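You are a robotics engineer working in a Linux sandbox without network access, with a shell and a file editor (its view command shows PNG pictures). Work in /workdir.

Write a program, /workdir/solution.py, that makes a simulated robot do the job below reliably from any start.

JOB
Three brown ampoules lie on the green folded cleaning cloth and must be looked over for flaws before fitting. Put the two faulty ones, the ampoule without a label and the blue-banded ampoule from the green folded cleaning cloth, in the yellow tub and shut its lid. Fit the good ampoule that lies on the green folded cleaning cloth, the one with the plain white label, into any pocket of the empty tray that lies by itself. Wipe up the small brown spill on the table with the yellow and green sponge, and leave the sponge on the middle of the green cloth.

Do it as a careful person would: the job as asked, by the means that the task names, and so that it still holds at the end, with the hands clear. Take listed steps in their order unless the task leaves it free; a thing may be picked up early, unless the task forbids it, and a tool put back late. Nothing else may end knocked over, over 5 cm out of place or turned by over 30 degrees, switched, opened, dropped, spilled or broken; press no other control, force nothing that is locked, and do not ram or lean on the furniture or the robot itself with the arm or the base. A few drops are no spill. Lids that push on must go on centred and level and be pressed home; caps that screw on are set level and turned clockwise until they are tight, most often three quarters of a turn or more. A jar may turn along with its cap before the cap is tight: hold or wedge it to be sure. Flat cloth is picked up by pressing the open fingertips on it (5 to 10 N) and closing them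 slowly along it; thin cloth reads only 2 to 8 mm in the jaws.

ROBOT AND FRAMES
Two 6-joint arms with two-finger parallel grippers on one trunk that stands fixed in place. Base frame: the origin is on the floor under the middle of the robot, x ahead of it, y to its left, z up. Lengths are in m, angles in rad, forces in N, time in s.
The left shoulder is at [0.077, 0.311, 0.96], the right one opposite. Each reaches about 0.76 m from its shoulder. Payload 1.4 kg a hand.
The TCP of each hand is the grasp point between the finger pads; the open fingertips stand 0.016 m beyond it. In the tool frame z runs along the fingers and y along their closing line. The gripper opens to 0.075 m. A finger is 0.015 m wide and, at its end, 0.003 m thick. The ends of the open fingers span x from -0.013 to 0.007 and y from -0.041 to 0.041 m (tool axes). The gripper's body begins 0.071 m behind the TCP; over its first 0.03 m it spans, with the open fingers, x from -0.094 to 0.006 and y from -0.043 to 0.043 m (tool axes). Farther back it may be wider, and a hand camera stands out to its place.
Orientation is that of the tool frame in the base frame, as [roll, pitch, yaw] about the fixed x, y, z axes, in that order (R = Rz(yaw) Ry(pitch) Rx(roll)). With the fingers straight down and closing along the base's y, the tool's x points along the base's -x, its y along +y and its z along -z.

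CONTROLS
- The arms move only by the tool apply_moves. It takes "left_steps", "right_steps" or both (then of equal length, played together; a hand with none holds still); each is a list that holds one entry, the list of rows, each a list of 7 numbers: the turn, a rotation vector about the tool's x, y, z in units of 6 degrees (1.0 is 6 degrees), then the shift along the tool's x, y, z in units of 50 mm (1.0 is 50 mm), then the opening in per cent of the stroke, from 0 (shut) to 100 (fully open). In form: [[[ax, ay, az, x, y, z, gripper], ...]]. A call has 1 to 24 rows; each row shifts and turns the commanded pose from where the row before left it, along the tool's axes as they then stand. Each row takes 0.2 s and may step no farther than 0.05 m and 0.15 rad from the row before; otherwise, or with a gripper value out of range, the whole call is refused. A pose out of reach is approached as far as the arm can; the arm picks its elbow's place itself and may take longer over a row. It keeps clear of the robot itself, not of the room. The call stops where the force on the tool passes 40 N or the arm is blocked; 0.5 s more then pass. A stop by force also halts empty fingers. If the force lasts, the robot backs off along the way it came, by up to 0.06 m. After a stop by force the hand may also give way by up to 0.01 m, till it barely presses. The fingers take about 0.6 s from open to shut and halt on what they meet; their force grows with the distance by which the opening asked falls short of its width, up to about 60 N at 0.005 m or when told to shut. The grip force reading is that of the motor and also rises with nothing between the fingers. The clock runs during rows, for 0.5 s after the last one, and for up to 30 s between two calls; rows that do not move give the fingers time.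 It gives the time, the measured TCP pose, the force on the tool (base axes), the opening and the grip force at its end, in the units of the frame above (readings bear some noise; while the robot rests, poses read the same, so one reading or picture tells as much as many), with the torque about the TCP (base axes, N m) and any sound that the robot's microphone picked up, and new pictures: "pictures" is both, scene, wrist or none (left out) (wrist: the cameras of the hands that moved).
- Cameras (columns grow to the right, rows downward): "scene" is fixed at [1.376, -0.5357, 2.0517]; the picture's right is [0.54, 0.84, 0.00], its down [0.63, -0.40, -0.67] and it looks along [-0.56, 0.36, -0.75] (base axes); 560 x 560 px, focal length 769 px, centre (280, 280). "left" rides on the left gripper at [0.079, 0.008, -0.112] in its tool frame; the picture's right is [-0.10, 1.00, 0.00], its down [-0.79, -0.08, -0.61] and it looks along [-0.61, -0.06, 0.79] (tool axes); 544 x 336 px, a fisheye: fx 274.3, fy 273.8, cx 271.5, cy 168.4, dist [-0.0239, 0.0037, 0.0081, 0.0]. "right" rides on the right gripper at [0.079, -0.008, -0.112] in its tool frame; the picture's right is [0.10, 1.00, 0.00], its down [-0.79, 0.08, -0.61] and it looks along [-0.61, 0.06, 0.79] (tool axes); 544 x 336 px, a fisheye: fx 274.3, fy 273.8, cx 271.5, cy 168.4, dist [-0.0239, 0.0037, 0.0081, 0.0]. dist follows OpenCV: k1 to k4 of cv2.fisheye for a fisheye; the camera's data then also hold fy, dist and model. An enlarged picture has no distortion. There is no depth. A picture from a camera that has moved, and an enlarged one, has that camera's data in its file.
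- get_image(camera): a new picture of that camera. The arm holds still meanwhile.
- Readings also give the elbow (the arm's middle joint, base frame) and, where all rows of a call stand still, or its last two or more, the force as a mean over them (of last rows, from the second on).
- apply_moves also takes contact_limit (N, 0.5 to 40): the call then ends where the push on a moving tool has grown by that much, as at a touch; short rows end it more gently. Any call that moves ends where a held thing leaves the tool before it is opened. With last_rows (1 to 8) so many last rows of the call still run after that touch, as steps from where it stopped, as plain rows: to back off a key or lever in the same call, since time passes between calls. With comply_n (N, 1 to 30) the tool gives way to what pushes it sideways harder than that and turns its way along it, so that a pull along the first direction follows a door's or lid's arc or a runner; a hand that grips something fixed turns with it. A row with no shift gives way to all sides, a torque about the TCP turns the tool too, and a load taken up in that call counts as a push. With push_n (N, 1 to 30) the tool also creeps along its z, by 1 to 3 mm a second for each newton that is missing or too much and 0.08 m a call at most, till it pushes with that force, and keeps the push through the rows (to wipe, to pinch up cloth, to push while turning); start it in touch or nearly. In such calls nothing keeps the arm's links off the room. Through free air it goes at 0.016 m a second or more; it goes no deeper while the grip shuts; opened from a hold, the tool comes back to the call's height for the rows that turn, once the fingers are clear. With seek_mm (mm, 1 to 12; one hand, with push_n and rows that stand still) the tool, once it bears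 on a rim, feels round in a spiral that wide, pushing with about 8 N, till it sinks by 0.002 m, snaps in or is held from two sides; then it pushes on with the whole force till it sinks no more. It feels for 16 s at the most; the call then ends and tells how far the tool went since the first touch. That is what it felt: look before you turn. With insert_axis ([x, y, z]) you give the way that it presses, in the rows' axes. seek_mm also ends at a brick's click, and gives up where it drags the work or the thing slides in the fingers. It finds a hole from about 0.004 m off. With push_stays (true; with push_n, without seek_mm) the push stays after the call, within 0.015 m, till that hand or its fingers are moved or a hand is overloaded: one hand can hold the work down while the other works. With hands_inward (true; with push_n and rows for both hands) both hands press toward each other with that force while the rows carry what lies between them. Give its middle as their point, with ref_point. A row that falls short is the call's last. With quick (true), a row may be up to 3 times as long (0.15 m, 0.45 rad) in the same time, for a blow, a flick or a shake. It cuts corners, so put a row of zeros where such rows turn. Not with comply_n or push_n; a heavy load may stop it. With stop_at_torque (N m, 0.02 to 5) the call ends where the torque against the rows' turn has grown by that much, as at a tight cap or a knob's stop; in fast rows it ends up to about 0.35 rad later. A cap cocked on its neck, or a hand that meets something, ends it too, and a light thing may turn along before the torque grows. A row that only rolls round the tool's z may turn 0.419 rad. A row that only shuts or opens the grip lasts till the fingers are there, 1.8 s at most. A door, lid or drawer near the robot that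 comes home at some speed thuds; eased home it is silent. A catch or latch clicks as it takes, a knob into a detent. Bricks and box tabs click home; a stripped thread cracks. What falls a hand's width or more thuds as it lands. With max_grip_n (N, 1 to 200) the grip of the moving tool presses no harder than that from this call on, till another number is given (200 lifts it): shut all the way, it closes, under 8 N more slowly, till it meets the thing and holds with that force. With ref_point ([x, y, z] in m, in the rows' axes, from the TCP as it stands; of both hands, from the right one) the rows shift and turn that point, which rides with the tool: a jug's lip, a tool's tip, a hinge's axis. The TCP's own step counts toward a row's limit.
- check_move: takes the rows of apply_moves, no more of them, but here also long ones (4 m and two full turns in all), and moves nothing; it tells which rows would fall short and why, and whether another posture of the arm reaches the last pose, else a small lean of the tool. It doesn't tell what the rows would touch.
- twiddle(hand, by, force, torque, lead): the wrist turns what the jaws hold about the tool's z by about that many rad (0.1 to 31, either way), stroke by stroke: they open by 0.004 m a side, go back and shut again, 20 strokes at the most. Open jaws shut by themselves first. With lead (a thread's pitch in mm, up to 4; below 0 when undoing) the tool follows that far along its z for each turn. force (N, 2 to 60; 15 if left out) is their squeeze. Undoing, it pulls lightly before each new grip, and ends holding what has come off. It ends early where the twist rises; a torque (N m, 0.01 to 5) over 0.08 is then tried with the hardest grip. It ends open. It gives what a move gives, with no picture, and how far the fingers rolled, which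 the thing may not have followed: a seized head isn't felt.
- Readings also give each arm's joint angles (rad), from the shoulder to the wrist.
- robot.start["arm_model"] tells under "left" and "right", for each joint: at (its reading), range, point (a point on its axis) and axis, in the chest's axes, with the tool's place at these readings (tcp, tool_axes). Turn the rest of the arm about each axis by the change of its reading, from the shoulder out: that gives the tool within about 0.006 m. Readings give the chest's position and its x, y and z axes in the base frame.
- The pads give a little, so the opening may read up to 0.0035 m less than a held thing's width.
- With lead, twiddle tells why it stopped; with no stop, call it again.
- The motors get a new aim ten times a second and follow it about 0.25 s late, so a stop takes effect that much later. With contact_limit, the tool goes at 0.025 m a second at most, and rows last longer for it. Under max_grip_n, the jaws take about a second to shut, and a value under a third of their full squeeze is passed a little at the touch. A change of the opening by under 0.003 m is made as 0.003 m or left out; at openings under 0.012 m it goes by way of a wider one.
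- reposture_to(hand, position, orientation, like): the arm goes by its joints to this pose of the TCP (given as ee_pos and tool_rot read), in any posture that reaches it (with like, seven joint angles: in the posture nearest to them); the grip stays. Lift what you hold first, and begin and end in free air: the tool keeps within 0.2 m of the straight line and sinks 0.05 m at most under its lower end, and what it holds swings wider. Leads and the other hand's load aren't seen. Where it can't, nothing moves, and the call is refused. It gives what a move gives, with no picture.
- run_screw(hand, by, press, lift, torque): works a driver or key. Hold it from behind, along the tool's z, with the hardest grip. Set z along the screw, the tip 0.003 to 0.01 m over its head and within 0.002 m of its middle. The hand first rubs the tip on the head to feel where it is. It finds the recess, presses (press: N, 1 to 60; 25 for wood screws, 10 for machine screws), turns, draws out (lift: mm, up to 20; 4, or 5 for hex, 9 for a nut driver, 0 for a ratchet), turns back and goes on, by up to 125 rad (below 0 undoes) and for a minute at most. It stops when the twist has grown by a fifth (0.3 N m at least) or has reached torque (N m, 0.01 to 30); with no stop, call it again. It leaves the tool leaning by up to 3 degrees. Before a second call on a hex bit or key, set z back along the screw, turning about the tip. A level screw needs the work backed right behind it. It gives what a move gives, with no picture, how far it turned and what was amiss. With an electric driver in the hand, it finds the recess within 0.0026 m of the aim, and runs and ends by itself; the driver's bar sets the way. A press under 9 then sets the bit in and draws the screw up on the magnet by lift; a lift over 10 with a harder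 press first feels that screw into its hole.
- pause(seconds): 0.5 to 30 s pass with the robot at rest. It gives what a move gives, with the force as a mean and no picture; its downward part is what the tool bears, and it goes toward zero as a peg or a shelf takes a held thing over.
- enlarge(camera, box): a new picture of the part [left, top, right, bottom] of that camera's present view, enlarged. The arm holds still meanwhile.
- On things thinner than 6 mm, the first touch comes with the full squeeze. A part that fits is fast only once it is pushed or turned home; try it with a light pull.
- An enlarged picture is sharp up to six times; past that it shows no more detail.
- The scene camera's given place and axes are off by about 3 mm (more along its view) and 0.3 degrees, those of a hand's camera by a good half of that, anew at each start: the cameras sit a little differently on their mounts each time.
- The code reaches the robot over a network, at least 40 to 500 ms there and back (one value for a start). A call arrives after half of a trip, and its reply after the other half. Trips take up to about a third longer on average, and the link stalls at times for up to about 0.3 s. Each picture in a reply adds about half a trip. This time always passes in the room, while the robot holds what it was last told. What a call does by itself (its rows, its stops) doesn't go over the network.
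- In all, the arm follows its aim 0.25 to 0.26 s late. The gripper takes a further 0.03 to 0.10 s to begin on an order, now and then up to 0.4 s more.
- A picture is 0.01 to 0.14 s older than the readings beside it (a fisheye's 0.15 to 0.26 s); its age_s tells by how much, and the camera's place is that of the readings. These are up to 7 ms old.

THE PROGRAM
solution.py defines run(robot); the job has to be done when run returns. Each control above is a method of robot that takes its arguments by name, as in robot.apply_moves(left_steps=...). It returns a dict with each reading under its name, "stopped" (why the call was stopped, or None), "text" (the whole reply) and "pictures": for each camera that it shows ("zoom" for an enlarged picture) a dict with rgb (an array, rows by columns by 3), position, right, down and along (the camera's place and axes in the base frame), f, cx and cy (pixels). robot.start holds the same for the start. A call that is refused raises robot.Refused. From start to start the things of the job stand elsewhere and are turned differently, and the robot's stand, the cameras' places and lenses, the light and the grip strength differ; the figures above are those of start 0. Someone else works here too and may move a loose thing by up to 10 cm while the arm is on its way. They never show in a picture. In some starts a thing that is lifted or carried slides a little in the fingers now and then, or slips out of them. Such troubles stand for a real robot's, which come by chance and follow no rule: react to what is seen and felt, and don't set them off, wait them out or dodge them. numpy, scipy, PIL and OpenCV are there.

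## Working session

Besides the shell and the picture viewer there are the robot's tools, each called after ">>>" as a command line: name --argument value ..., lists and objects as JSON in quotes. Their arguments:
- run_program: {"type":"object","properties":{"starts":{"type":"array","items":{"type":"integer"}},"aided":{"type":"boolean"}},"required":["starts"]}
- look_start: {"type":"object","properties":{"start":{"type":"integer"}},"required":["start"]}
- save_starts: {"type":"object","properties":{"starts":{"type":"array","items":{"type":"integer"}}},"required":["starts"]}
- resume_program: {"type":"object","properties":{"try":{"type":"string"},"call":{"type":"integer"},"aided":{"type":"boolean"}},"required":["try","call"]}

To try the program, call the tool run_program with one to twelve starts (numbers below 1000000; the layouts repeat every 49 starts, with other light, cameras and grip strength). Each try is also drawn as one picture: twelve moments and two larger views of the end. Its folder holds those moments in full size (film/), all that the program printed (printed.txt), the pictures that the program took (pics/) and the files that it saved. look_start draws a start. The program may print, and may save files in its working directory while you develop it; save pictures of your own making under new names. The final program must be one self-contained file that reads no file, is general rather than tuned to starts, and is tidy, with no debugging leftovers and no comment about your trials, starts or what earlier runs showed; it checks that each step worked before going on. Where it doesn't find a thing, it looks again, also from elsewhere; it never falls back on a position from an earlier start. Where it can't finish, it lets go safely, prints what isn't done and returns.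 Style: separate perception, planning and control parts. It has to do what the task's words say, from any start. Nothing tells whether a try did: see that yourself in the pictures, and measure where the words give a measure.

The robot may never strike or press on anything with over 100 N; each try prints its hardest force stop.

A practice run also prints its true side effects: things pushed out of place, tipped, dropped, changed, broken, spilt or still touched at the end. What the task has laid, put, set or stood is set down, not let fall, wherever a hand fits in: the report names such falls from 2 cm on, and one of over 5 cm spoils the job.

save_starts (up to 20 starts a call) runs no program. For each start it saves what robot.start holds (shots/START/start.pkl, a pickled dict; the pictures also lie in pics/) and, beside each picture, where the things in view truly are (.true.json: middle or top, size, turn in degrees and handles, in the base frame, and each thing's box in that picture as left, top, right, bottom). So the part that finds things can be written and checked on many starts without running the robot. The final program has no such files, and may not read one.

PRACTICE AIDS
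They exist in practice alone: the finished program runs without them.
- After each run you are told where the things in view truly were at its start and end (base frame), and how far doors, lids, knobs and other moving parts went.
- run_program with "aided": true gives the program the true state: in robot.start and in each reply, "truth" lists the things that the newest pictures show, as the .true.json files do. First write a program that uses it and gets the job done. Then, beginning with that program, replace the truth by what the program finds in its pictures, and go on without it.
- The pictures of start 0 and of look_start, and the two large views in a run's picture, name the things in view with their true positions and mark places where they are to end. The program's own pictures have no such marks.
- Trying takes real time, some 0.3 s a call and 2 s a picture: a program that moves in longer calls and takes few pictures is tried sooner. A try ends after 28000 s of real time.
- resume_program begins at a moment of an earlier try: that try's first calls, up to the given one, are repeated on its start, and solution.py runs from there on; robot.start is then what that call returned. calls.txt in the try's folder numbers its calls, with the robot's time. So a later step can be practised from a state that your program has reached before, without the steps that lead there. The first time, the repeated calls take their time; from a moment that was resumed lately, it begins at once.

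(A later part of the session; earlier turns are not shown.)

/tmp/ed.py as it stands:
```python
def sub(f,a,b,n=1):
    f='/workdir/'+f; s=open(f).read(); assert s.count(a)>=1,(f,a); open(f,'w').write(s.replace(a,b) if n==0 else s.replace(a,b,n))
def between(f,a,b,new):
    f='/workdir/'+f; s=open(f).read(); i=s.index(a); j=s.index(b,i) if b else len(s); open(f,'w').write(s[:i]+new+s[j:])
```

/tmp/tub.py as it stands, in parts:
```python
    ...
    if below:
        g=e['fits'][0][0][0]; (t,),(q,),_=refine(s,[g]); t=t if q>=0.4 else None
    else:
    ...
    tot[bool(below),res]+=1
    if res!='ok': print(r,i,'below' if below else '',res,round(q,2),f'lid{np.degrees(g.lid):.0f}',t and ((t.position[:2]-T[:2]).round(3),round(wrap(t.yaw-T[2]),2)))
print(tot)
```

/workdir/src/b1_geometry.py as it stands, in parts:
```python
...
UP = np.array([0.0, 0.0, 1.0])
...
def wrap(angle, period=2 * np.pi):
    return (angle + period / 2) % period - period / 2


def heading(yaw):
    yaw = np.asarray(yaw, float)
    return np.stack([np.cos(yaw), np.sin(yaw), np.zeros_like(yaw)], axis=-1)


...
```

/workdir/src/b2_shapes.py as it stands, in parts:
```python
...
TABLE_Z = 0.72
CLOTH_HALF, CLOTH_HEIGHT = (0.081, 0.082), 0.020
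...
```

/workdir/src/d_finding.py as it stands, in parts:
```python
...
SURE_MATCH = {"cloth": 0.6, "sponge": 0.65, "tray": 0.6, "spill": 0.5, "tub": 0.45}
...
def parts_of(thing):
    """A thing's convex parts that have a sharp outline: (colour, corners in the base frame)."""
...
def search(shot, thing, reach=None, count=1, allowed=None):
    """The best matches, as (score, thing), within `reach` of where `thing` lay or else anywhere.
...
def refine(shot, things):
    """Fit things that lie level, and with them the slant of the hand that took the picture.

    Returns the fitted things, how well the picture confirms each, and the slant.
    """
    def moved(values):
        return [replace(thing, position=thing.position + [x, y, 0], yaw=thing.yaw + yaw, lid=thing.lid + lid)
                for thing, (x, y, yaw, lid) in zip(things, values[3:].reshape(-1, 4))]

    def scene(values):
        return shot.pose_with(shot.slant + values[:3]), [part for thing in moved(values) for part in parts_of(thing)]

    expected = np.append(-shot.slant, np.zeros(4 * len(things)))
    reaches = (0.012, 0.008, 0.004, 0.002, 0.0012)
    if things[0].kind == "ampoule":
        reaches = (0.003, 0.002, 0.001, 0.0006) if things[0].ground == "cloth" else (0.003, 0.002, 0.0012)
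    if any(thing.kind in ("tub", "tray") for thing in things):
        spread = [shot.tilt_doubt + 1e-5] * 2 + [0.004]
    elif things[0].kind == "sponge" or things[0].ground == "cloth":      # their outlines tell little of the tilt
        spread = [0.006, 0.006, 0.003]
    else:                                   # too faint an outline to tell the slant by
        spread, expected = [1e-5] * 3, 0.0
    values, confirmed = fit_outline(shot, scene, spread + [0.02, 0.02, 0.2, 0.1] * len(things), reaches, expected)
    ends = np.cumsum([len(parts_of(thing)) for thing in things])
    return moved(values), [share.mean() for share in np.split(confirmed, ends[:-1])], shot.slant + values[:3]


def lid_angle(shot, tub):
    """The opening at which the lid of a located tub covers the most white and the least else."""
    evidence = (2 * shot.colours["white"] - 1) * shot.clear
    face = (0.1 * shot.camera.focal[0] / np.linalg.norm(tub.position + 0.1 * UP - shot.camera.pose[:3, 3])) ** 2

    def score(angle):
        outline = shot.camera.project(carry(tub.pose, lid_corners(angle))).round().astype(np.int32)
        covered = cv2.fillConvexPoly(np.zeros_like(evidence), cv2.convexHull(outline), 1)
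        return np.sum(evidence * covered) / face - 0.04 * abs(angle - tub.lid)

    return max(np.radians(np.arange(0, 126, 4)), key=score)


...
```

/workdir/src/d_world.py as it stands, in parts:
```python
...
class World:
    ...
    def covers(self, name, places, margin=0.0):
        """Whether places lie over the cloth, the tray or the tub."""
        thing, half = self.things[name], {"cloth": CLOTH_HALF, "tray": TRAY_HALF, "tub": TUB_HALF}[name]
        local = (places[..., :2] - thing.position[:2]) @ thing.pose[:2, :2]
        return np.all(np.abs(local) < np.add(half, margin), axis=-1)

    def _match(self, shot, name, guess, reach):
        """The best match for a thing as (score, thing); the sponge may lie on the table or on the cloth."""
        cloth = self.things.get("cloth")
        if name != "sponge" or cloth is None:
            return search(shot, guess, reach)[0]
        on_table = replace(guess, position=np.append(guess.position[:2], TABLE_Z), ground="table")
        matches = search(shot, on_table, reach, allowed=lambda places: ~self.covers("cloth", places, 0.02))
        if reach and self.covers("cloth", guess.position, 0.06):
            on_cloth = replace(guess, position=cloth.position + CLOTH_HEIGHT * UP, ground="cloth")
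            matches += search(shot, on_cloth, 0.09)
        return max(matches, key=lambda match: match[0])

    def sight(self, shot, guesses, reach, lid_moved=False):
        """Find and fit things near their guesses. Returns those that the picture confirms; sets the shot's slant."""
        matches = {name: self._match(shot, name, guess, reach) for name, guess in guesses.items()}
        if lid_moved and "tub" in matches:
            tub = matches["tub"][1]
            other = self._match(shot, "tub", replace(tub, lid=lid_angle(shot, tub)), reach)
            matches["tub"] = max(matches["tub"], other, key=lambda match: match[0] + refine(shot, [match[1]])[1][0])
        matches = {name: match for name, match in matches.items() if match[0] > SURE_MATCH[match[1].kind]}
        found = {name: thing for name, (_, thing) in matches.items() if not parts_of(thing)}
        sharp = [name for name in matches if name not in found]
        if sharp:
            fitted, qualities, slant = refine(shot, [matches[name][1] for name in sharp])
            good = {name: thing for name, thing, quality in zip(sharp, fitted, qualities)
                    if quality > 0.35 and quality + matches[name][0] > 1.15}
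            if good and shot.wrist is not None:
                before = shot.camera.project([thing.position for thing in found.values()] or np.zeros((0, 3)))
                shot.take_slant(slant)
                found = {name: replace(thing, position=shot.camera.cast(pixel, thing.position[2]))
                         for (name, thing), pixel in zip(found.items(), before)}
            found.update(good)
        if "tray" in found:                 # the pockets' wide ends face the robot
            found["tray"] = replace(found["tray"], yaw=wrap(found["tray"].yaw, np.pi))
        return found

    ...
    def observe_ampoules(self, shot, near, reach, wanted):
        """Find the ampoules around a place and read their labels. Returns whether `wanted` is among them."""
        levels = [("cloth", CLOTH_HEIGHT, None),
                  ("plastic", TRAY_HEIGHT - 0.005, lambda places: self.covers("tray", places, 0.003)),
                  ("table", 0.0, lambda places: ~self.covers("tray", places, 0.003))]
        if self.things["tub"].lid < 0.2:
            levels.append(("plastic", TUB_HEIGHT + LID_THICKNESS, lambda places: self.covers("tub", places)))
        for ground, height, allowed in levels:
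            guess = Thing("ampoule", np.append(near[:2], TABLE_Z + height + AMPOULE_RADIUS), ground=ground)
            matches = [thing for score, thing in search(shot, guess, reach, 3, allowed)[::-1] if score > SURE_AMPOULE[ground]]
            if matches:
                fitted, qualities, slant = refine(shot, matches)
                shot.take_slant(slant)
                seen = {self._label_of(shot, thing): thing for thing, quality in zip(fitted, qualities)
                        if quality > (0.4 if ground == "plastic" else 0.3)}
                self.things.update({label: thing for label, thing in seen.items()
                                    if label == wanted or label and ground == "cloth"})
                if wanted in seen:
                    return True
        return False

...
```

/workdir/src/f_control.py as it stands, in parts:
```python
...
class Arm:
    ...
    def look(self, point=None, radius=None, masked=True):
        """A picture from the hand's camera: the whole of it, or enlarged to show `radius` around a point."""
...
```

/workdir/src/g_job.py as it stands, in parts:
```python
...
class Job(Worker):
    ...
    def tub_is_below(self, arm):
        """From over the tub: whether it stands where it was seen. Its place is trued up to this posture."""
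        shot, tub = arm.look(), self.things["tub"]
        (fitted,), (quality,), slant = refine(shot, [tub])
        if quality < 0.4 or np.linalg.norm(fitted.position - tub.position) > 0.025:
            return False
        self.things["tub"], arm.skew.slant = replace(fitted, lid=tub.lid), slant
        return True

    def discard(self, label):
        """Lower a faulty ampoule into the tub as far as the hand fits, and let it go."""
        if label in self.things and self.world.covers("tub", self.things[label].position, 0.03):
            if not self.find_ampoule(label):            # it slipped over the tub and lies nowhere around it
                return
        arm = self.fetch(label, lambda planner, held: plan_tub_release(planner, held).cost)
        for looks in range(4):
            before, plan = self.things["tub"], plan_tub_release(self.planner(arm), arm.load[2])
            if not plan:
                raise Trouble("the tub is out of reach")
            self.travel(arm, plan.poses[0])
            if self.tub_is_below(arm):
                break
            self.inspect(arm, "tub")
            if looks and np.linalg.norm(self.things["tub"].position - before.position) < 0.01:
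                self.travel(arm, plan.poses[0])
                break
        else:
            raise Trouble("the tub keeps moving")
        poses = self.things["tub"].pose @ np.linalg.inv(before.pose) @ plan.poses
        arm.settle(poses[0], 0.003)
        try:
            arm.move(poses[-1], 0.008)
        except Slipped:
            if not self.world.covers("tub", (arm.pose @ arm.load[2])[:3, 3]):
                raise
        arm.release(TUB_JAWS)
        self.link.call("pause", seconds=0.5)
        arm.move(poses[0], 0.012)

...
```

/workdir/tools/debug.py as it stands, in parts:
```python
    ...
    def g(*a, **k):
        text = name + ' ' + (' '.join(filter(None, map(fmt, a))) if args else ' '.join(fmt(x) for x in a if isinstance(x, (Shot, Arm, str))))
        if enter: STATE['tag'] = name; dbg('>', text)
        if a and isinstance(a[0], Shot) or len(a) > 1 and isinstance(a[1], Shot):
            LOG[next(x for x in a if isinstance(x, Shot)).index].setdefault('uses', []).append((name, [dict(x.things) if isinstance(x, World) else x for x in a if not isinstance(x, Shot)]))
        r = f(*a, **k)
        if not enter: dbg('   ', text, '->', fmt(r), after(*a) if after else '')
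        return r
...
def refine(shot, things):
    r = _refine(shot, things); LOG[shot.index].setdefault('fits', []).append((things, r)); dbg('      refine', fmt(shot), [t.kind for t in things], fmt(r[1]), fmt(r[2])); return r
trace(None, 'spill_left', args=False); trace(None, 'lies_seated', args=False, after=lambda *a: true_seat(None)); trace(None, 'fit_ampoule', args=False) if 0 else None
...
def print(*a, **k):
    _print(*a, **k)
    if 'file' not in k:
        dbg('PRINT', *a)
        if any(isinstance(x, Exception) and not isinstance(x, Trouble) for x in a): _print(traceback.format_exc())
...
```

View /tmp/v.png

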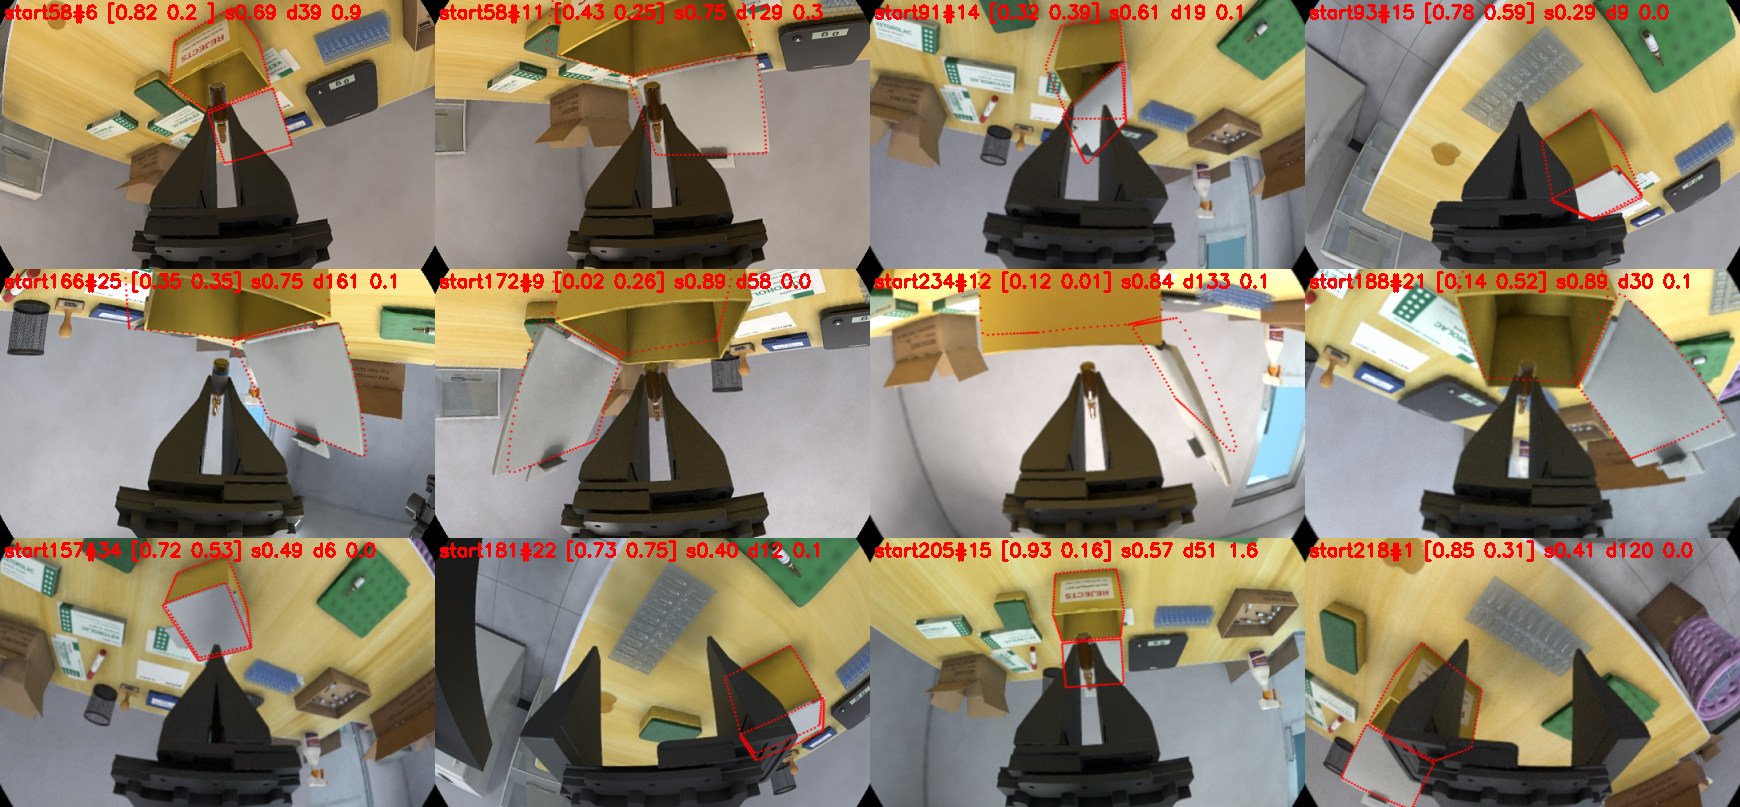

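```bash
cd /workdir && python3 - <<'E'
exec(open('/tmp/ed.py').read())
f='src/d_finding.py'
sub(f,'''    Returns the fitted things, how well the picture confirms each, and the slant.''','''    Returns the fitted things, for each how well the picture confirms its parts, and the slant.''')
sub(f,"[share.mean() for share in np.split(confirmed, ends[:-1])]","np.split(confirmed, ends[:-1])")
sub(f,'''def lid_angle(shot, tub):''','''def confirmation(shot, thing):
    """How well the picture confirms each part of a thing, once it is fitted."""
    return refine(shot, [thing])[1][0]


def lid_angle(shot, tub):''')
f='src/d_world.py'
between(f,'    def _match(self','            if good and shot.wrist','''    def _match_sponge(self, shot, guess, reach):
        """The best match, as (score, thing), on the table or on the cloth."""
        on_table = replace(guess, position=np.append(guess.position[:2], TABLE_Z), ground="table")
        matches = search(shot, on_table, reach, allowed=lambda places: ~self.covers("cloth", places, 0.02))
        if reach and self.covers("cloth", guess.position, 0.06):
            on_cloth = replace(guess, position=self.things["cloth"].position + CLOTH_HEIGHT * UP, ground="cloth")
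            matches += search(shot, on_cloth, 0.09)
        return max(matches, key=lambda match: match[0])

    @staticmethod
    def _match_tub(shot, guess, reach):
        """The best match, as (score, thing); the fingers may hide so much that only the known pose fits."""
        score, found = search(shot, guess, reach)[0]
        (known,), (shares,), _ = refine(shot, [guess])
        if shares[0] < 0.55 or shares[0] < confirmation(shot, found)[0] - 0.1:
            return score, found
        return max(search(shot, known, 0.005)[0][0], 0.55), known

    def _match(self, shot, guess, reach, lid_moved):
        if guess.kind == "sponge" and "cloth" in self.things:
            return self._match_sponge(shot, guess, reach)
        if guess.kind != "tub" or reach is None:
            return search(shot, guess, reach)[0]
        matches = [self._match_tub(shot, guess, reach)]
        if lid_moved:
            tub = matches[0][1]
            matches.append(self._match_tub(shot, replace(tub, lid=lid_angle(shot, tub)), reach))
            matches.sort(key=lambda match: -match[0] - confirmation(shot, match[1]).mean())
        return matches[0]

    def sight(self, shot, guesses, reach, lid_moved=False):
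        """Find and fit things near their guesses. Returns those that the picture confirms; sets the shot's slant."""
        matches = {name: self._match(shot, guess, reach, lid_moved) for name, guess in guesses.items()}
        matches = {name: match for name, match in matches.items() if match[0] > SURE_MATCH[match[1].kind]}
        found = {name: thing for name, (_, thing) in matches.items() if not parts_of(thing)}
        sharp = [name for name in matches if name not in found]
        if sharp:
            fitted, shares, slant = refine(shot, [matches[name][1] for name in sharp])
            qualities = [max(share.mean(), share[0]) for share in shares]       # a white lid often has no outline
            good = {name: thing for name, thing, quality in zip(sharp, fitted, qualities)
                    if quality > 0.35 and quality + matches[name][0] > 1.15}
''')
sub(f,'''                fitted, qualities, slant = refine(shot, matches)''','''                fitted, shares, slant = refine(shot, matches)''')
sub(f,'''for thing, quality in zip(fitted, qualities)
                        if quality > (0.4''','''for thing, share in zip(fitted, shares)
                        if share.mean() > (0.4''')
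f='src/g_job.py'
between(f,'''        shot, tub = arm.look(), self.things["tub"]''','''    def discard(''','''        tub, slant = track_tub(arm.look(), self.things["tub"])
        if tub:
            self.things["tub"], arm.skew.slant = tub, slant
        return bool(tub)

''')
sub('src/d_finding.py','''def lid_angle(shot, tub):''','''def track_tub(shot, tub):
    """The tub as a picture from close above shows it, and the hand's slant; None if it is not about there."""
    shifts = [np.zeros(3), *(0.012 * heading(np.arange(6) * np.pi / 3))]
    fits = [refine(shot, [replace(tub, position=tub.position + shift)]) for shift in shifts]
    (fitted,), (shares,), slant = max(fits, key=lambda fit: fit[1][0].sum())
    there = shares.mean() > 0.33 and np.linalg.norm(fitted.position - tub.position) < 0.025
    return replace(fitted, lid=tub.lid) if there else None, slant


def lid_angle(shot, tub):''')
s=open('/tmp/tub.py').read()
s=s.replace("(t,),(q,),_=refine(s,[g]); t=t if q>=0.4 else None","t,_=track_tub(s,g); q=0; print('      below',r,i,t and ((t.position[:2]-T[:2]).round(3),round(wrap(t.yaw-T[2]),2),confirmation(s,t).round(2)),(g.position[:2]-T[:2]).round(3)) if '-v' in sys.argv else 0")
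s=s.replace("if res!='ok': print(","if lm_ if 0 else (not below and lm and lm[0] and t): print('      lid',r,i,round(np.degrees(g.lid)),'->',round(np.degrees(t.lid)))\n    if res!='ok': print(")
open('/tmp/tub.py','w').write(s)
E
sed -i "s/fmt(r\[1\]), fmt(r\[2\])/[x.round(2).tolist() for x in r[1]], fmt(r[2])/" tools/debug.py
(python3 /tmp/tub.py '02[0-3]' -v > /tmp/o1.txt &  python3 /tmp/tub.py '02[4-7]' -v > /tmp/o2.txt; wait); cat /tmp/o1.txt /tmp/o2.txt | grep -v "      " | tr '\n' ';' | sed 's/ 0 lid/ lid/g; s/ None//g; s/_start/:/g'; echo; grep -h "      lid" /tmp/o[12].txt | awk '{print $4"->"$6}' | tr '\n' ' '; grep -h "      below" /tmp/o2.txt | sed 's/array//g; s/np.float64//g; s/  */ /g'
```

```text
020:91 14  miss lid60;022:91 1  miss lid120;022:91 20  miss lid0;022:93 2  miss lid120;023:157 1  miss lid119;023:158 2  miss lid119;023:165 3  miss lid119;023:172 11 below miss lid118;023:188 51  WRONG lid122 (array([ 0.057, -0.   ]), np.float64(-1.3));Counter({(False, 'ok'): 96, (True, 'ok'): 29, (False, 'miss'): 7, (True, 'miss'): 1, (False, 'WRONG'): 1});025:188 63  miss lid121;025:188 72  miss lid121;026:157 1  miss lid119;026:157 11  miss lid122;026:188 6  miss lid121;026:188 11  miss lid121;027:157 1  miss lid119;027:205 1  miss lid119;027:218 4  miss lid118;027:234 12 below miss lid120;027:234 14 below miss lid118;Counter({(False, 'ok'): 49, (True, 'ok'): 11, (False, 'miss'): 9, (True, 'miss'): 2});
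120->118 0->-3 120->120 60->55 0->1 119->120 60->50 0->1 0->0 122->119 60->43 0->-1 121->119 60->59 0->-1 119->118 60->48 117->120 60->54 0->1 119->120 119->120 60->49 0->0 0->0 118->88 60->64 60->62 0->0 120->121 60->52 0->1 118->119 122->112 60->63 0->1 0->2 121->121 60->55 0->0 118->119 60->48 0->1  below 027_start157 24 (([-0.001, -0.009]), (-0.01), ([0.73, 0.33])) [ 0.003 -0.009]
 below 027_start157 31 (([-0.001, -0.009]), (-0.01), ([0.72, 0.33])) [-0. -0.01]
 below 027_start181 12 (([ 0., -0.]), (-0.01), ([0.88, 0.45])) [0.004 0. ]
 below 027_start181 16 (([-0., -0.]), (-0.02), ([0.98, 0.36])) [ 0. -0.]
 below 027_start188 21 (([ 0.009, -0.01 ]), (0.01), ([0.28, 0.51])) [ 0.007 -0.007]
 below 027_start188 23 (([ 0.006, -0.009]), (0.01), ([0.33, 0.57])) [ 0.004 -0.003]
 below 027_start205 12 (([-0.003, 0.004]), (-0.05), ([0.68, 0.06])) [0.004 0.008]
 below 027_start205 22 (([-0.001, 0.004]), (-0.04), ([0.68, 0.09])) [-0.002 0.002]
 below 027_start218 12 (([ 0.005, -0.01 ]), (-0.06), ([0.42, 0.36])) [ 0.002 -0.001]
 below 027_start218 22 (([ 0.007, -0.007]), (-0.06), ([0.44, 0.35])) [ 0.007 -0.001]
 below 027_start234 12 None [-0.005 -0.002]
 below 027_start234 14 None [ 0.002 -0.005]
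 below 027_start234 20 (([-0.008, -0. ]), (-0.01), ([0.71, 0.39])) [ 0.002 -0.005]
```

```bash
cd /workdir && ls && wc -l src/*.py tools/*.py && ls runs | tail -20
```

```text
build.sh
pics
runs
shots
solution.py
src
start0
tools
view
     9 src/a_head.py
   167 src/b1_geometry.py
    96 src/b2_shapes.py
   127 src/c_camera.py
   286 src/d_finding.py
   156 src/d_world.py
   370 src/e_planning.py
   158 src/f_control.py
   556 src/g_job.py
    88 tools/debug.py
    73 tools/dev.py
    31 tools/dev2.py
    22 tools/layouts.py
    25 tools/lib.py
    73 tools/mock.py
    18 tools/runlog.py
    16 tools/sheet.py
    11 tools/show.py
     8 tools/showlog.py
    12 tools/vis.py
  2302 total
022_start91
022_start93
022_start98
023_start157
023_start158
023_start165
023_start172
023_start181
023_start188
024_start34
025_start181
025_start188
026_start157
026_start188
027_start157
027_start181
027_start188
027_start205
027_start218
027_start234
```

```bash
cd /workdir && cat src/g_job.py
```

```text
# =============================================================================
# The job: getting about, finding, picking and laying
# =============================================================================

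GRIP_FORCE = {"ampoule": 15, "sponge": 9, "nothing": 15}
PARKING = {"left": [0.26, 0.47, 0.99], "right": [0.26, -0.47, 0.99]}
SURVEY_POINTS = [("right", [0.47, -0.24]), ("left", [0.45, 0.1]), ("right", [0.45, -0.05]), ("right", [0.58, -0.36]),
                 ("left", [0.58, 0.0]), ("left", [0.45, 0.28])]


class Worker:
    """The skills that the steps of the job share."""

    def __init__(self, robot):
        self.link, self.world = Link(robot), World()
        self.arms = {hand: Arm(self.link, hand) for hand in HANDS}
        self.things = self.world.things

    def other(self, arm):
        return next(other for other in self.arms.values() if other is not arm)

    def planner(self, arm):
        return Planner(arm.skew, self.things)

    def best_arm(self, plan_with):
        """The arm with the cheapest plan, and that plan."""
        return min(((arm, plan_with(self.planner(arm))) for arm in self.arms.values()), key=lambda pair: pair[1].cost)

    def nearest_arm(self, point):
        return min(self.arms.values(), key=lambda arm: np.linalg.norm(point - SHOULDER_AXIS[arm.hand]))

    def go(self, arm, goal):
        distance, angle = gap_between(arm.pose, goal)
        if distance > 0.003 or angle > 0.03:
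            path = self.planner(arm).route(arm.pose, goal, arm.hull, 0.02 if arm.load else 0.03)
            if path is None or not arm.follow(path) and gap_between(arm.pose, goal)[0] > 0.015:
                raise Trouble(f"the {arm.hand} arm found no clear way")

    def park(self, arm):
        goal = tool_pose(PARKING[arm.hand], tool_rotation(bearing(arm.hand, PARKING[arm.hand]), 0.0))
        if gap_between(arm.pose, goal)[0] > 0.05:
            self.go(arm, goal)

    def travel(self, arm, goal):
        """Go to a pose by a clear way, with the other arm out of the work area."""
        self.park(self.other(arm))
        self.go(arm, goal)

    def view(self, arm, point, distance, target=None, yaw=None):
        """Bring a hand's camera to bear on a point. Returns whether it could."""
        bulky = bool(arm.load) and arm.load[1] == "sponge"
        plan = plan_view(self.planner(arm), point, distance, arm.hull, target, yaw, bulky)
        if plan:
            self.travel(arm, plan.poses[0])
        return bool(plan)

    def glance(self, arm, target=None, lid_moved=False):
        """Look from where the hand is. Returns whether the target was seen."""
        shot = arm.look()
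        seen = self.world.observe(shot, target, lid_moved)
        arm.skew.slant = shot.slant
        return target in seen

    def survey(self, names):
        """Search the whole work area, with the fixed camera and then with the hands. Returns what is missing."""
        missing = self.world.survey(self.link.scene(), names)
        for hand, place in SURVEY_POINTS:
            arm = self.arms[hand]
            if missing and self.view(arm, np.append(place, TABLE_Z), 0.4):
                missing = self.world.survey(arm.look(), missing)
        return missing

    def inspect(self, arm, name, lid_moved=False):
        """Look at a thing from close by; if it is not there, from other sides and then everywhere."""
        height, distance = {"tub": (0.09, 0.3), "cloth": (0.02, 0.3), "sponge": (0.04, 0.27)}.get(name, (0.0, 0.25))
        for attempt, (scale, swing) in enumerate(((1, 0), (1.25, 0.7), (1.25, -0.7), (1, 0), (1.25, 0.7))):
            if name not in self.things or attempt == 3:
                if self.survey([name]):
                    break
            elif attempt:
                self.world.notice_moves(self.link.scene())
            point = self.things[name].position + height * UP
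            if self.view(arm, point, scale * distance, name, bearing(arm.hand, point) + swing):
                if self.glance(arm, name, lid_moved):
                    return
        raise Trouble(f"the {name} was not found")

    def spot(self, arm, label, near, reach):
        """Look from where the hand is for the ampoules around a place. Returns whether this one was seen."""
        shot = arm.look(near, reach + 0.03)
        seen = self.world.observe_ampoules(shot, near, reach, label)
        arm.skew.slant = shot.slant
        return seen

    def find_ampoule(self, label):
        """Look an ampoule over where it should be, then from other sides and farther round."""
        last = self.things.pop(label, self.things["cloth"]).position
        around = [last + [0.1 * x, 0.1 * y, 0] for x, y in ((0, -1), (0, 1), (-0.8, 0), (1, 0))]
        farther = sorted(lattice(span(0.3, 0.62, 0.16), span(-0.4, 0.35, 0.15), [0]),
                         key=lambda place: np.linalg.norm((place - last)[:2]))
        looks = [(last, 0.23, 0), (last, 0.32, 0.7), (None, 0.26, 0), (last, 0.32, -0.7),
                 *((place, 0.3, 0) for place in around + farther)]
        for point, distance, swing in looks:
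            if point is None:
                self.inspect(self.nearest_arm(self.things["cloth"].position), "cloth")
                point = self.things["cloth"].position
            arm, point = self.nearest_arm(point), np.append(point[:2], TABLE_Z + CLOTH_HEIGHT)
            if self.view(arm, point, distance, yaw=bearing(arm.hand, point) + swing):
                self.glance(arm)
                if self.spot(arm, label, point, 0.42 * distance):
                    return True
        return False

    def locate(self, name):
        if name in NAMES:
            self.inspect(self.nearest_arm(self.things.get(name, self.things["tub"]).position), name)
        elif not self.find_ampoule(name):
            raise Trouble("the ampoule was not found")

    def sight_tray(self, arm):
        """Look closely at the tray below the hand."""
        shot = arm.look(self.things["tray"].position, 0.12)
        found = self.world.sight(shot, {"tray": self.things["tray"]}, 0.03)
        if not found:
            raise Trouble("the tray is no longer where it was")
        self.things["tray"], arm.skew.slant = found["tray"], shot.slant

    def sight_from_here(self, arm, name, reach):
        """Look for a thing from where the open hand is. Returns whether it is there."""
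        thing = self.things[name]
        if thing.kind == "sponge":
            return self.glance(arm, name)
        if thing.ground != "cloth":
            self.glance(arm)
        if thing.ground == "plastic" and self.world.covers("tray", thing.position, 0.01):
            self.sight_tray(arm)
        return self.spot(arm, name, thing.position, reach)

    def hover(self, arm, name, purpose):
        """Bring the open hand over a thing until its own camera confirms the place. Returns the grasp's plan."""
        confirmed = False
        for _ in range(5):
            plan = plan_grasp(self.planner(arm), name, purpose)
            if not plan:
                raise Trouble(f"no grasp on the {self.things[name].kind} is within reach")
            distance, angle = gap_between(arm.pose, plan.poses[0])
            if confirmed and distance < 0.02 and angle < 0.25:
                return plan
            self.travel(arm, plan.poses[0])
            place, confirmed = self.things[name].position, self.sight_from_here(arm, name, 0.04)
            if not confirmed:                           # the fingers may hide it
                if not self.view(arm, place, 0.25) or not self.sight_from_here(arm, name, 0.1):
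                    break
                confirmed = np.linalg.norm(self.things[name].position - place) < 0.008
                if confirmed:
                    self.travel(arm, plan.poses[0])
        raise Trouble(f"the {self.things[name].kind} is no longer where it was")

    def pick(self, arm, name, purpose):
        """Hover over a thing, feel for the ground beside it, grip it and lift it."""
        kind, ground = self.things[name].kind, self.things[name].ground
        jaws = POCKET_JAWS if ground == "plastic" else JAWS[kind]
        self.park(self.other(arm))
        arm.grip(jaws)
        plan = self.hover(arm, name, purpose)
        grasp = plan.poses[-1]
        if kind == "ampoule":
            arm.move(shifted(grasp, 0.02 * UP))
            arm.settle(shifted(grasp, 0.012 * UP), 0.002)
            arm.lower(shifted(grasp, 0.012 * UP), 0.033)
            if ground != "cloth":
                arm.ease(TABLE_Z + TRAY_HEIGHT if ground == "plastic" else 0.0)
        else:
            arm.settle(shifted(grasp, 0.036 * UP), 0.002)
            arm.move(shifted(grasp, 0.004 * UP), 0.008)
            arm.lower(shifted(grasp, 0.004 * UP), 0.03)
            arm.move(shifted(arm.pose, (0.006 - 0.02 * abs(grasp[2, 1])) * UP), 0.003)
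        arm.grip(0.0, GRIP_FORCE[kind])
        for _ in range(4 * (ground == "plastic")):
            if arm.opening > GRIP_WIDTHS[kind][1]:      # the fingertips have caught the tray's ridges
                arm.grip(jaws)
                arm.move(shifted(arm.pose, 0.0015 * UP))
                arm.grip(0.0)
        if not arm.holds_well(kind):
            arm.grip(jaws)
            arm.move(shifted(arm.pose, 0.015 * UP), 0.008)
            arm.move(plan.poses[0])
            raise Trouble(f"the grip missed the {kind}")
        arm.load = (name, kind, plan.held)
        del self.things[name]
        arm.move(shifted(grasp, 0.025 * UP), 0.008)

    def lay(self, arm, plan):
        """Set the load down until it bears, let go and draw back."""
        name, kind, held = arm.load
        self.travel(arm, plan.poses[0])
        arm.settle(shifted(plan.poses[-1], 0.01 * UP), 0.003)
        arm.lower(shifted(plan.poses[-1], 0.01 * UP), 0.033)
        arm.ease()
        self.leave(arm, arm.pose @ held)
        arm.release(JAWS[kind])
        arm.move(shifted(arm.pose, HOVER * UP), 0.01)

    def leave(self, arm, pose):
        """Note where the load has been left or has fallen."""
        name, kind, _ = arm.load
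        on_cloth = self.world.covers("cloth", pose[:3, 3])
        height = TABLE_Z + CLOTH_HEIGHT * on_cloth + AMPOULE_RADIUS * (kind == "ampoule")
        self.things[name] = Thing(kind, np.append(pose[:2, 3], height), np.arctan2(pose[1, 0], pose[0, 0]),
                                  ground="cloth" if on_cloth else "table")

    def lay_aside(self, arm):
        """Lay the load on a bare place that suits both arms, pointing away from the other one."""
        _, kind, held = arm.load
        shots = [self.link.scene()]
        if self.view(arm, self.things["tray"].position, 0.33):
            shots.append(arm.look())
        places = self.world.free_places(shots, 0.062 if kind == "sponge" else 0.036)
        if not len(places):
            raise Trouble(f"there is no free place for the {kind}")
        reaches = [np.linalg.norm((places - SHOULDER_AXIS[each.hand])[:, :2], axis=1) for each in (arm, self.other(arm))]
        from_tub = np.linalg.norm(places - self.things["tub"].position, axis=1)
        costs = 30 * np.maximum(np.maximum(reaches[0] - 0.03, reaches[1]), 0.46) + 30 * np.maximum(0.16 - from_tub, 0)
        handiest = np.column_stack([places, costs])[np.argsort(costs)[:100]]
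        plan = plan_laying(self.planner(arm), kind, held, handiest, bearing(self.other(arm).hand, handiest[0, :3]))
        if not plan:
            raise Trouble(f"no free place for the {kind} is within reach")
        self.lay(arm, plan)

    def drag_sponge(self):
        """Press the fingertips on a sponge that lies too far out for a grasp, and draw it closer."""
        arm, plan = self.best_arm(plan_drag)
        if not plan:
            raise Trouble("the sponge is out of reach")
        above, on, _, end = plan.poses
        arm.grip(DRAG_JAWS)
        self.travel(arm, above)
        arm.settle(shifted(on, 0.012 * UP), 0.003)
        arm.lower(shifted(on, 0.012 * UP), 0.03)
        end = shifted(end, ((tip_of(arm.pose) - tip_of(on))[2] - 0.004) * UP)
        arm.move(end, 0.008)
        arm.move(shifted(end, HOVER * UP), 0.01)
        self.things["sponge"] = replace(self.things["sponge"], position=np.append(tip_of(end)[:2], TABLE_Z))

    def fetch(self, name, purpose, prepare=lambda arm: None):
        """Take a thing in the hand that suits `purpose`, by way of a handier place if no easy grasp does.

        `prepare(arm)` is called while that hand is still empty.
        """
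        holder = next((arm for arm in self.arms.values() if arm.load), None)
        if holder:
            held_name, kind, held = holder.load
            if held_name == name and holder.holds_well(kind) and np.isfinite(purpose(self.planner(holder), held)):
                return holder
            self.lay_aside(holder)
        for tilt in (EASY_TILT, MOST_TILT, MOST_TILT):
            self.locate(name)
            arm, plan = self.best_arm(lambda planner: plan_grasp(planner, name, purpose, tilt))
            if plan:
                prepare(arm)
                self.pick(arm, name, purpose)
                return arm
            arm, plan = self.best_arm(lambda planner: plan_grasp(planner, name, any_purpose, tilt))
            if plan:
                self.pick(arm, name, any_purpose)
                self.lay_aside(arm)
            elif name == "sponge":
                self.drag_sponge()
        raise Trouble("no arm can take it there")

    def recover(self):
        """After trouble: note what has fallen and draw the hands back from whatever they are near."""
        self.link.call("pause", seconds=1.5)
        for arm in self.arms.values():
            if arm.load and not arm.holds_anything():
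                self.leave(arm, arm.pose @ arm.load[2])
                arm.load = None
            if self.planner(arm).clearance(arm.pose, arm.hull) < 0.015:
                ways = np.array([shifted(arm.pose, 0.03 * way) for way in (UP, unit(UP - arm.pose[:3, 2]), -arm.pose[:3, 2])])
                arm.move(ways[np.argmax(self.planner(arm).clearance(ways, arm.hull))], 0.01)


# =============================================================================
# The job: its steps
# =============================================================================

class Job(Worker):
    ATTEMPTS = 5

    def take_stock(self):
        """Find the things, and let the hands learn their skews."""
        missing = self.world.survey(self.link.scene(), NAMES)
        for arm in self.arms.values():
            self.park(arm)
        missing = missing and self.survey(missing)
        if {"cloth", "tub", "tray"} & set(missing):
            raise Trouble("not found: " + ", ".join(missing))
        self.learn_skews()

    def learn_skews(self):
        """Let both hands and the fixed camera look at the tray; they have to agree on where it lies."""
        def sight_with(arm):
            self.inspect(arm, "tray")
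            self.sight_tray(arm)
            return self.things["tray"], arm.reading, arm.pose

        left, right = self.arms.values()
        others, (first, _, _) = dict(self.things), sight_with(right)
        self.park(right)
        scene = self.link.scene()
        fixed = self.world.sight(scene, {"tray": first}, 0.06).get("tray")
        sights = {arm: sight_with(arm) for arm in (left, right)}
        if np.linalg.norm(sights[right][0].position - first.position) > 0.008:
            raise Trouble("the tray has been moved")
        trays = [fixed] if fixed else [tray for tray, _, _ in sights.values()]
        tray = replace(first, position=np.mean([each.position for each in trays], axis=0),
                       yaw=np.mean([each.yaw for each in trays]))
        for arm, (seen, reading, pose) in sights.items():
            arm.skew.learn(reading, tray.pose @ np.linalg.inv(seen.pose) @ pose)
        self.things.update(others, tray=tray)
        self.world.notice_moves(scene)
        self.inspect(self.nearest_arm(self.things["tub"].position), "tub")

    def tub_is_below(self, arm):
        """From over the tub: whether it stands where it was seen. Its place is trued up to this posture."""
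        tub, slant = track_tub(arm.look(), self.things["tub"])
        if tub:
            self.things["tub"], arm.skew.slant = tub, slant
        return bool(tub)

    def discard(self, label):
        """Lower a faulty ampoule into the tub as far as the hand fits, and let it go."""
        if label in self.things and self.world.covers("tub", self.things[label].position, 0.03):
            if not self.find_ampoule(label):            # it slipped over the tub and lies nowhere around it
                return
        arm = self.fetch(label, lambda planner, held: plan_tub_release(planner, held).cost)
        for looks in range(4):
            before, plan = self.things["tub"], plan_tub_release(self.planner(arm), arm.load[2])
            if not plan:
                raise Trouble("the tub is out of reach")
            self.travel(arm, plan.poses[0])
            if self.tub_is_below(arm):
                break
            self.inspect(arm, "tub")
            if looks and np.linalg.norm(self.things["tub"].position - before.position) < 0.01:
                self.travel(arm, plan.poses[0])
                break
        else:
            raise Trouble("the tub keeps moving")
        poses = self.things["tub"].pose @ np.linalg.inv(before.pose) @ plan.poses
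        arm.settle(poses[0], 0.003)
        try:
            arm.move(poses[-1], 0.008)
        except Slipped:
            if not self.world.covers("tub", (arm.pose @ arm.load[2])[:3, 3]):
                raise
        arm.release(TUB_JAWS)
        self.link.call("pause", seconds=0.5)
        arm.move(poses[0], 0.012)

    def shut_lid(self):
        """Lead the lid over with the shut fingertips, then press it down until its catch takes."""
        def next_goal():
            return np.radians(60) if self.things["tub"].lid > np.radians(80) else 0.0

        clicked, presses = False, 0
        for _ in range(7):
            if not clicked:
                arm, _ = self.best_arm(lambda planner: plan_lid_push(planner, next_goal()))
            self.inspect(arm, "tub", lid_moved=True)
            tub, goal = self.things["tub"], next_goal()
            if clicked and tub.lid < 0.45 or presses >= 3 and tub.lid < 0.1:
                self.things["tub"] = replace(tub, lid=0.0)
                return
            plan = plan_lid_push(self.planner(arm), goal)
            clicked = bool(plan) and self.push_lid(arm, plan, goal, 0.009 + 0.003 * min(presses, 2))
            presses += bool(plan) and goal == 0
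        raise Trouble("the lid did not shut")

    def push_lid(self, arm, plan, goal, lag):
        """Carry out one push; a shut lid is pressed until the tool trails by `lag`. Returns whether it clicked."""
        arm.grip(0.0, GRIP_FORCE["nothing"])
        self.travel(arm, plan.poses[0])
        arm.settle(plan.poses[0], 0.004)
        arm.move(plan.poses[1], 0.012)
        self.things["tub"] = replace(self.things["tub"], lid=goal)
        self.link.sounds = ""
        if goal > 0:
            arm.follow(plan.poses[2:])
            outward = (self.things["tub"].pose @ lid_frame(goal))[:3, 2]
            arm.move(shifted(arm.pose, 0.015 * outward))
            arm.move(shifted(arm.pose, -0.02 * arm.pose[:3, 2]))
            return False
        above = shifted(plan.poses[-1], 0.012 * UP)
        arm.follow([*(pose for pose in plan.poses[2:] if pose[2, 3] > above[2, 3]), above])
        if "click" not in self.link.sounds:
            arm.lower(above, 0.027 + lag, lag, until=lambda: "click" in self.link.sounds)
        arm.move(shifted(arm.pose, 0.035 * UP))
        return "click" in self.link.sounds

    def sight_heel(self, arm):
        """Look at the tray and the held ampoule. Returns the ampoule's lowest point in the tray's axes."""
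        name, kind, held = arm.load
        self.sight_tray(arm)
        fitted, quality = fit_held(arm.look((arm.pose @ held)[:3, 3], 0.032, masked=False), held)
        if quality > 0.5:
            arm.load = (name, kind, fitted)
        return heel_of(np.linalg.inv(self.things["tray"].pose) @ arm.pose @ arm.load[2])

    def lead_into_pocket(self, arm, pocket, slope):
        """Line the ampoule's foot up by eye and dip it into a pocket, close to its end. Returns the pocket."""
        dips, steepest = 0, slope + 0.07

        def goal(height):
            return seat_pose(self.things["tray"], [HEEL_ENTRY, pocket, height], slope) @ np.linalg.inv(arm.load[2])

        for look in range(20):
            along, across, height = self.sight_heel(arm)
            if height < 0.009:
                pocket = POCKETS[np.argmin(np.abs(POCKETS - across))]
            ahead, aside, slack = along - HEEL_ENTRY, abs(across - pocket), 1 + 0.03 * look
            if height < 0.005 + 0.00007 * look and aside < 0.002 and ahead < 0.0016 * slack:
                return pocket
            square = gap_between(arm.pose, goal(height))[1] < 0.05
            if square and aside < 0.0016 * slack and abs(ahead) < 0.0018 * slack and height < 0.014 and dips < 2:
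                arm.move(goal(0.003), 0.003)
                dips += 1
                continue
            if dips == 2:                               # the fingertips bear on the tray before the foot is in
                slope = steepest
            if height < 0.008:
                arm.move(shifted(arm.pose, 0.007 * UP), 0.004)
            arm.settle(goal(0.011 if height < 0.02 else 0.013), 0.001)
            dips = 0
        raise Trouble("the ampoule's foot did not find a pocket")

    def fit_good_ampoule(self):
        """Put the ampoule into a pocket foot first, let the rest of it sink in, and see that it lies flat."""
        arm = self.fetch("plain", lambda planner, held: choose_pocket(planner, held)[-1],
                         lambda arm: self.inspect(arm, "tray"))
        pocket, slope, _ = choose_pocket(self.planner(arm), arm.load[2])
        self.travel(arm, seat_pose(self.things["tray"], [HEEL_ENTRY, pocket, 0.028], slope) @ np.linalg.inv(arm.load[2]))
        before = self.things["tray"].position
        if not self.glance(arm, "tray") or np.linalg.norm(self.things["tray"].position - before) > 0.03:
            self.inspect(arm, "tray")
            raise Trouble("the tray is no longer where it was")
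        pocket, tray = self.lead_into_pocket(arm, pocket, slope), self.things["tray"]
        self.things["plain"] = Thing("ampoule", carry(tray.pose, [0, pocket, SEATED_HEIGHT]), tray.yaw, ground="plastic")
        arm.release(POCKET_JAWS)
        for rise in (0.035, 0.025):
            arm.move(shifted(arm.pose, rise * UP), 0.007)
            self.sight_tray(arm)
            tray = self.things["tray"]
            if lies_seated(arm.look(carry(tray.pose, [0, pocket, SEATED_HEIGHT]), 0.04), tray, pocket):
                return
        raise Trouble("the ampoule does not lie flat in its pocket")

    def sponge_cost(self, planner, held):
        wipe = plan_wipe(planner, held).cost if "spill" in self.things else 0.0
        return wipe + min(self.plan_sponge_rest(planner, held).cost, 15.0)

    def plan_sponge_rest(self, planner, held):
        return plan_laying(planner, "sponge", held, [[*self.things["cloth"].position + CLOTH_HEIGHT * UP, 0.0]])

    def wipe(self):
        """Rub the sponge to and fro over the spill until none of it is seen."""
        if "spill" not in self.things:
            self.locate("spill")
        if not any(arm.load for arm in self.arms.values()):
            self.locate("cloth")                        # later the sponge is in the camera's way
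        arm = self.fetch("sponge", self.sponge_cost, lambda arm: self.inspect(arm, "spill"))
        for _ in range(4):
            plan = plan_wipe(self.planner(arm), arm.load[2])
            if not plan:
                raise Trouble("the spill is out of reach")
            if not arm.holds_well("sponge"):
                raise Trouble("the sponge has turned in the fingers")
            above, on = plan.poses[:2]
            self.travel(arm, above)
            arm.settle(shifted(on, 0.012 * UP), 0.003)
            if not arm.lower(shifted(on, 0.012 * UP), 0.036):
                raise Trouble("the sponge did not meet the table")
            corners = shifted(plan.poses[1:], ((tip_of(arm.pose) - tip_of(on))[2] - 0.004) * UP)
            arm.follow(np.concatenate([line_between(a, b, 0.01) for a, b in zip(corners, corners[1:])]))
            arm.move(above, 0.01)
            if self.spill_is_gone(arm):
                del self.things["spill"]
                return
        raise Trouble("some of the spill is left")

    def spill_is_gone(self, arm):
        spill = self.things["spill"]
        for swing in (0.0, 0.8, -0.8):
            if self.view(arm, spill.position, 0.24, yaw=bearing(arm.hand, spill.position) + swing):
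                area, middle, in_view = spill_left(arm.look(spill.position, 0.12), spill)
                if area > 2e-5:
                    self.things["spill"] = replace(spill, position=middle)
                    return False
                if in_view:
                    return True
        return False

    def rest_sponge(self):
        """Lay the sponge on the middle of the cloth and see that it lies there."""
        arm = self.fetch("sponge", lambda planner, held: self.plan_sponge_rest(planner, held).cost)
        self.world.notice_moves(self.link.scene())
        plan = self.plan_sponge_rest(self.planner(arm), arm.load[2])
        if not plan:
            raise Trouble("the cloth is out of reach")
        self.lay(arm, plan)
        self.locate("sponge")
        if np.linalg.norm((self.things["sponge"].position - self.things["cloth"].position)[:2]) > 0.02:
            raise Trouble("the sponge lies off the middle of the cloth")

    def attempt(self, step):
        """Carry out a step, starting it again after trouble. Returns the last trouble if it never works."""
        trouble = None
        for _ in range(self.ATTEMPTS):
            try:
                if trouble:
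                    self.recover()
                step()
                return None
            except (Trouble, LookupError, ValueError, cv2.error) as error:
                trouble = error
                print("  trouble:", trouble)
        return trouble

    def clear_hands(self):
        for arm in self.arms.values():
            if arm.load:
                self.lay_aside(arm)
        for arm in self.arms.values():
            self.park(arm)

    def run(self):
        steps = [("find the things", self.take_stock, ()),
                 ("put the ampoule without a label in the tub", lambda: self.discard("bare"), (0,)),
                 ("put the blue-banded ampoule in the tub", lambda: self.discard("blue"), (0,)),
                 ("shut the tub's lid", self.shut_lid, (1, 2)),
                 ("fit the good ampoule into the tray", self.fit_good_ampoule, (0,)),
                 ("wipe up the spill", self.wipe, (0,)),
                 ("leave the sponge on the middle of the cloth", self.rest_sponge, (0,)),
                 ("clear the hands", self.clear_hands, ())]
        done = set()
        for number, (words, step, needs) in enumerate(steps):
            trouble = self.attempt(step) if done.issuperset(needs) else "an earlier step is not done"
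            print(f"NOT DONE: {words} ({trouble})" if trouble else f"done: {words}")
            if not trouble:
                done.add(number)


def run(robot):
    Job(robot).run()
```

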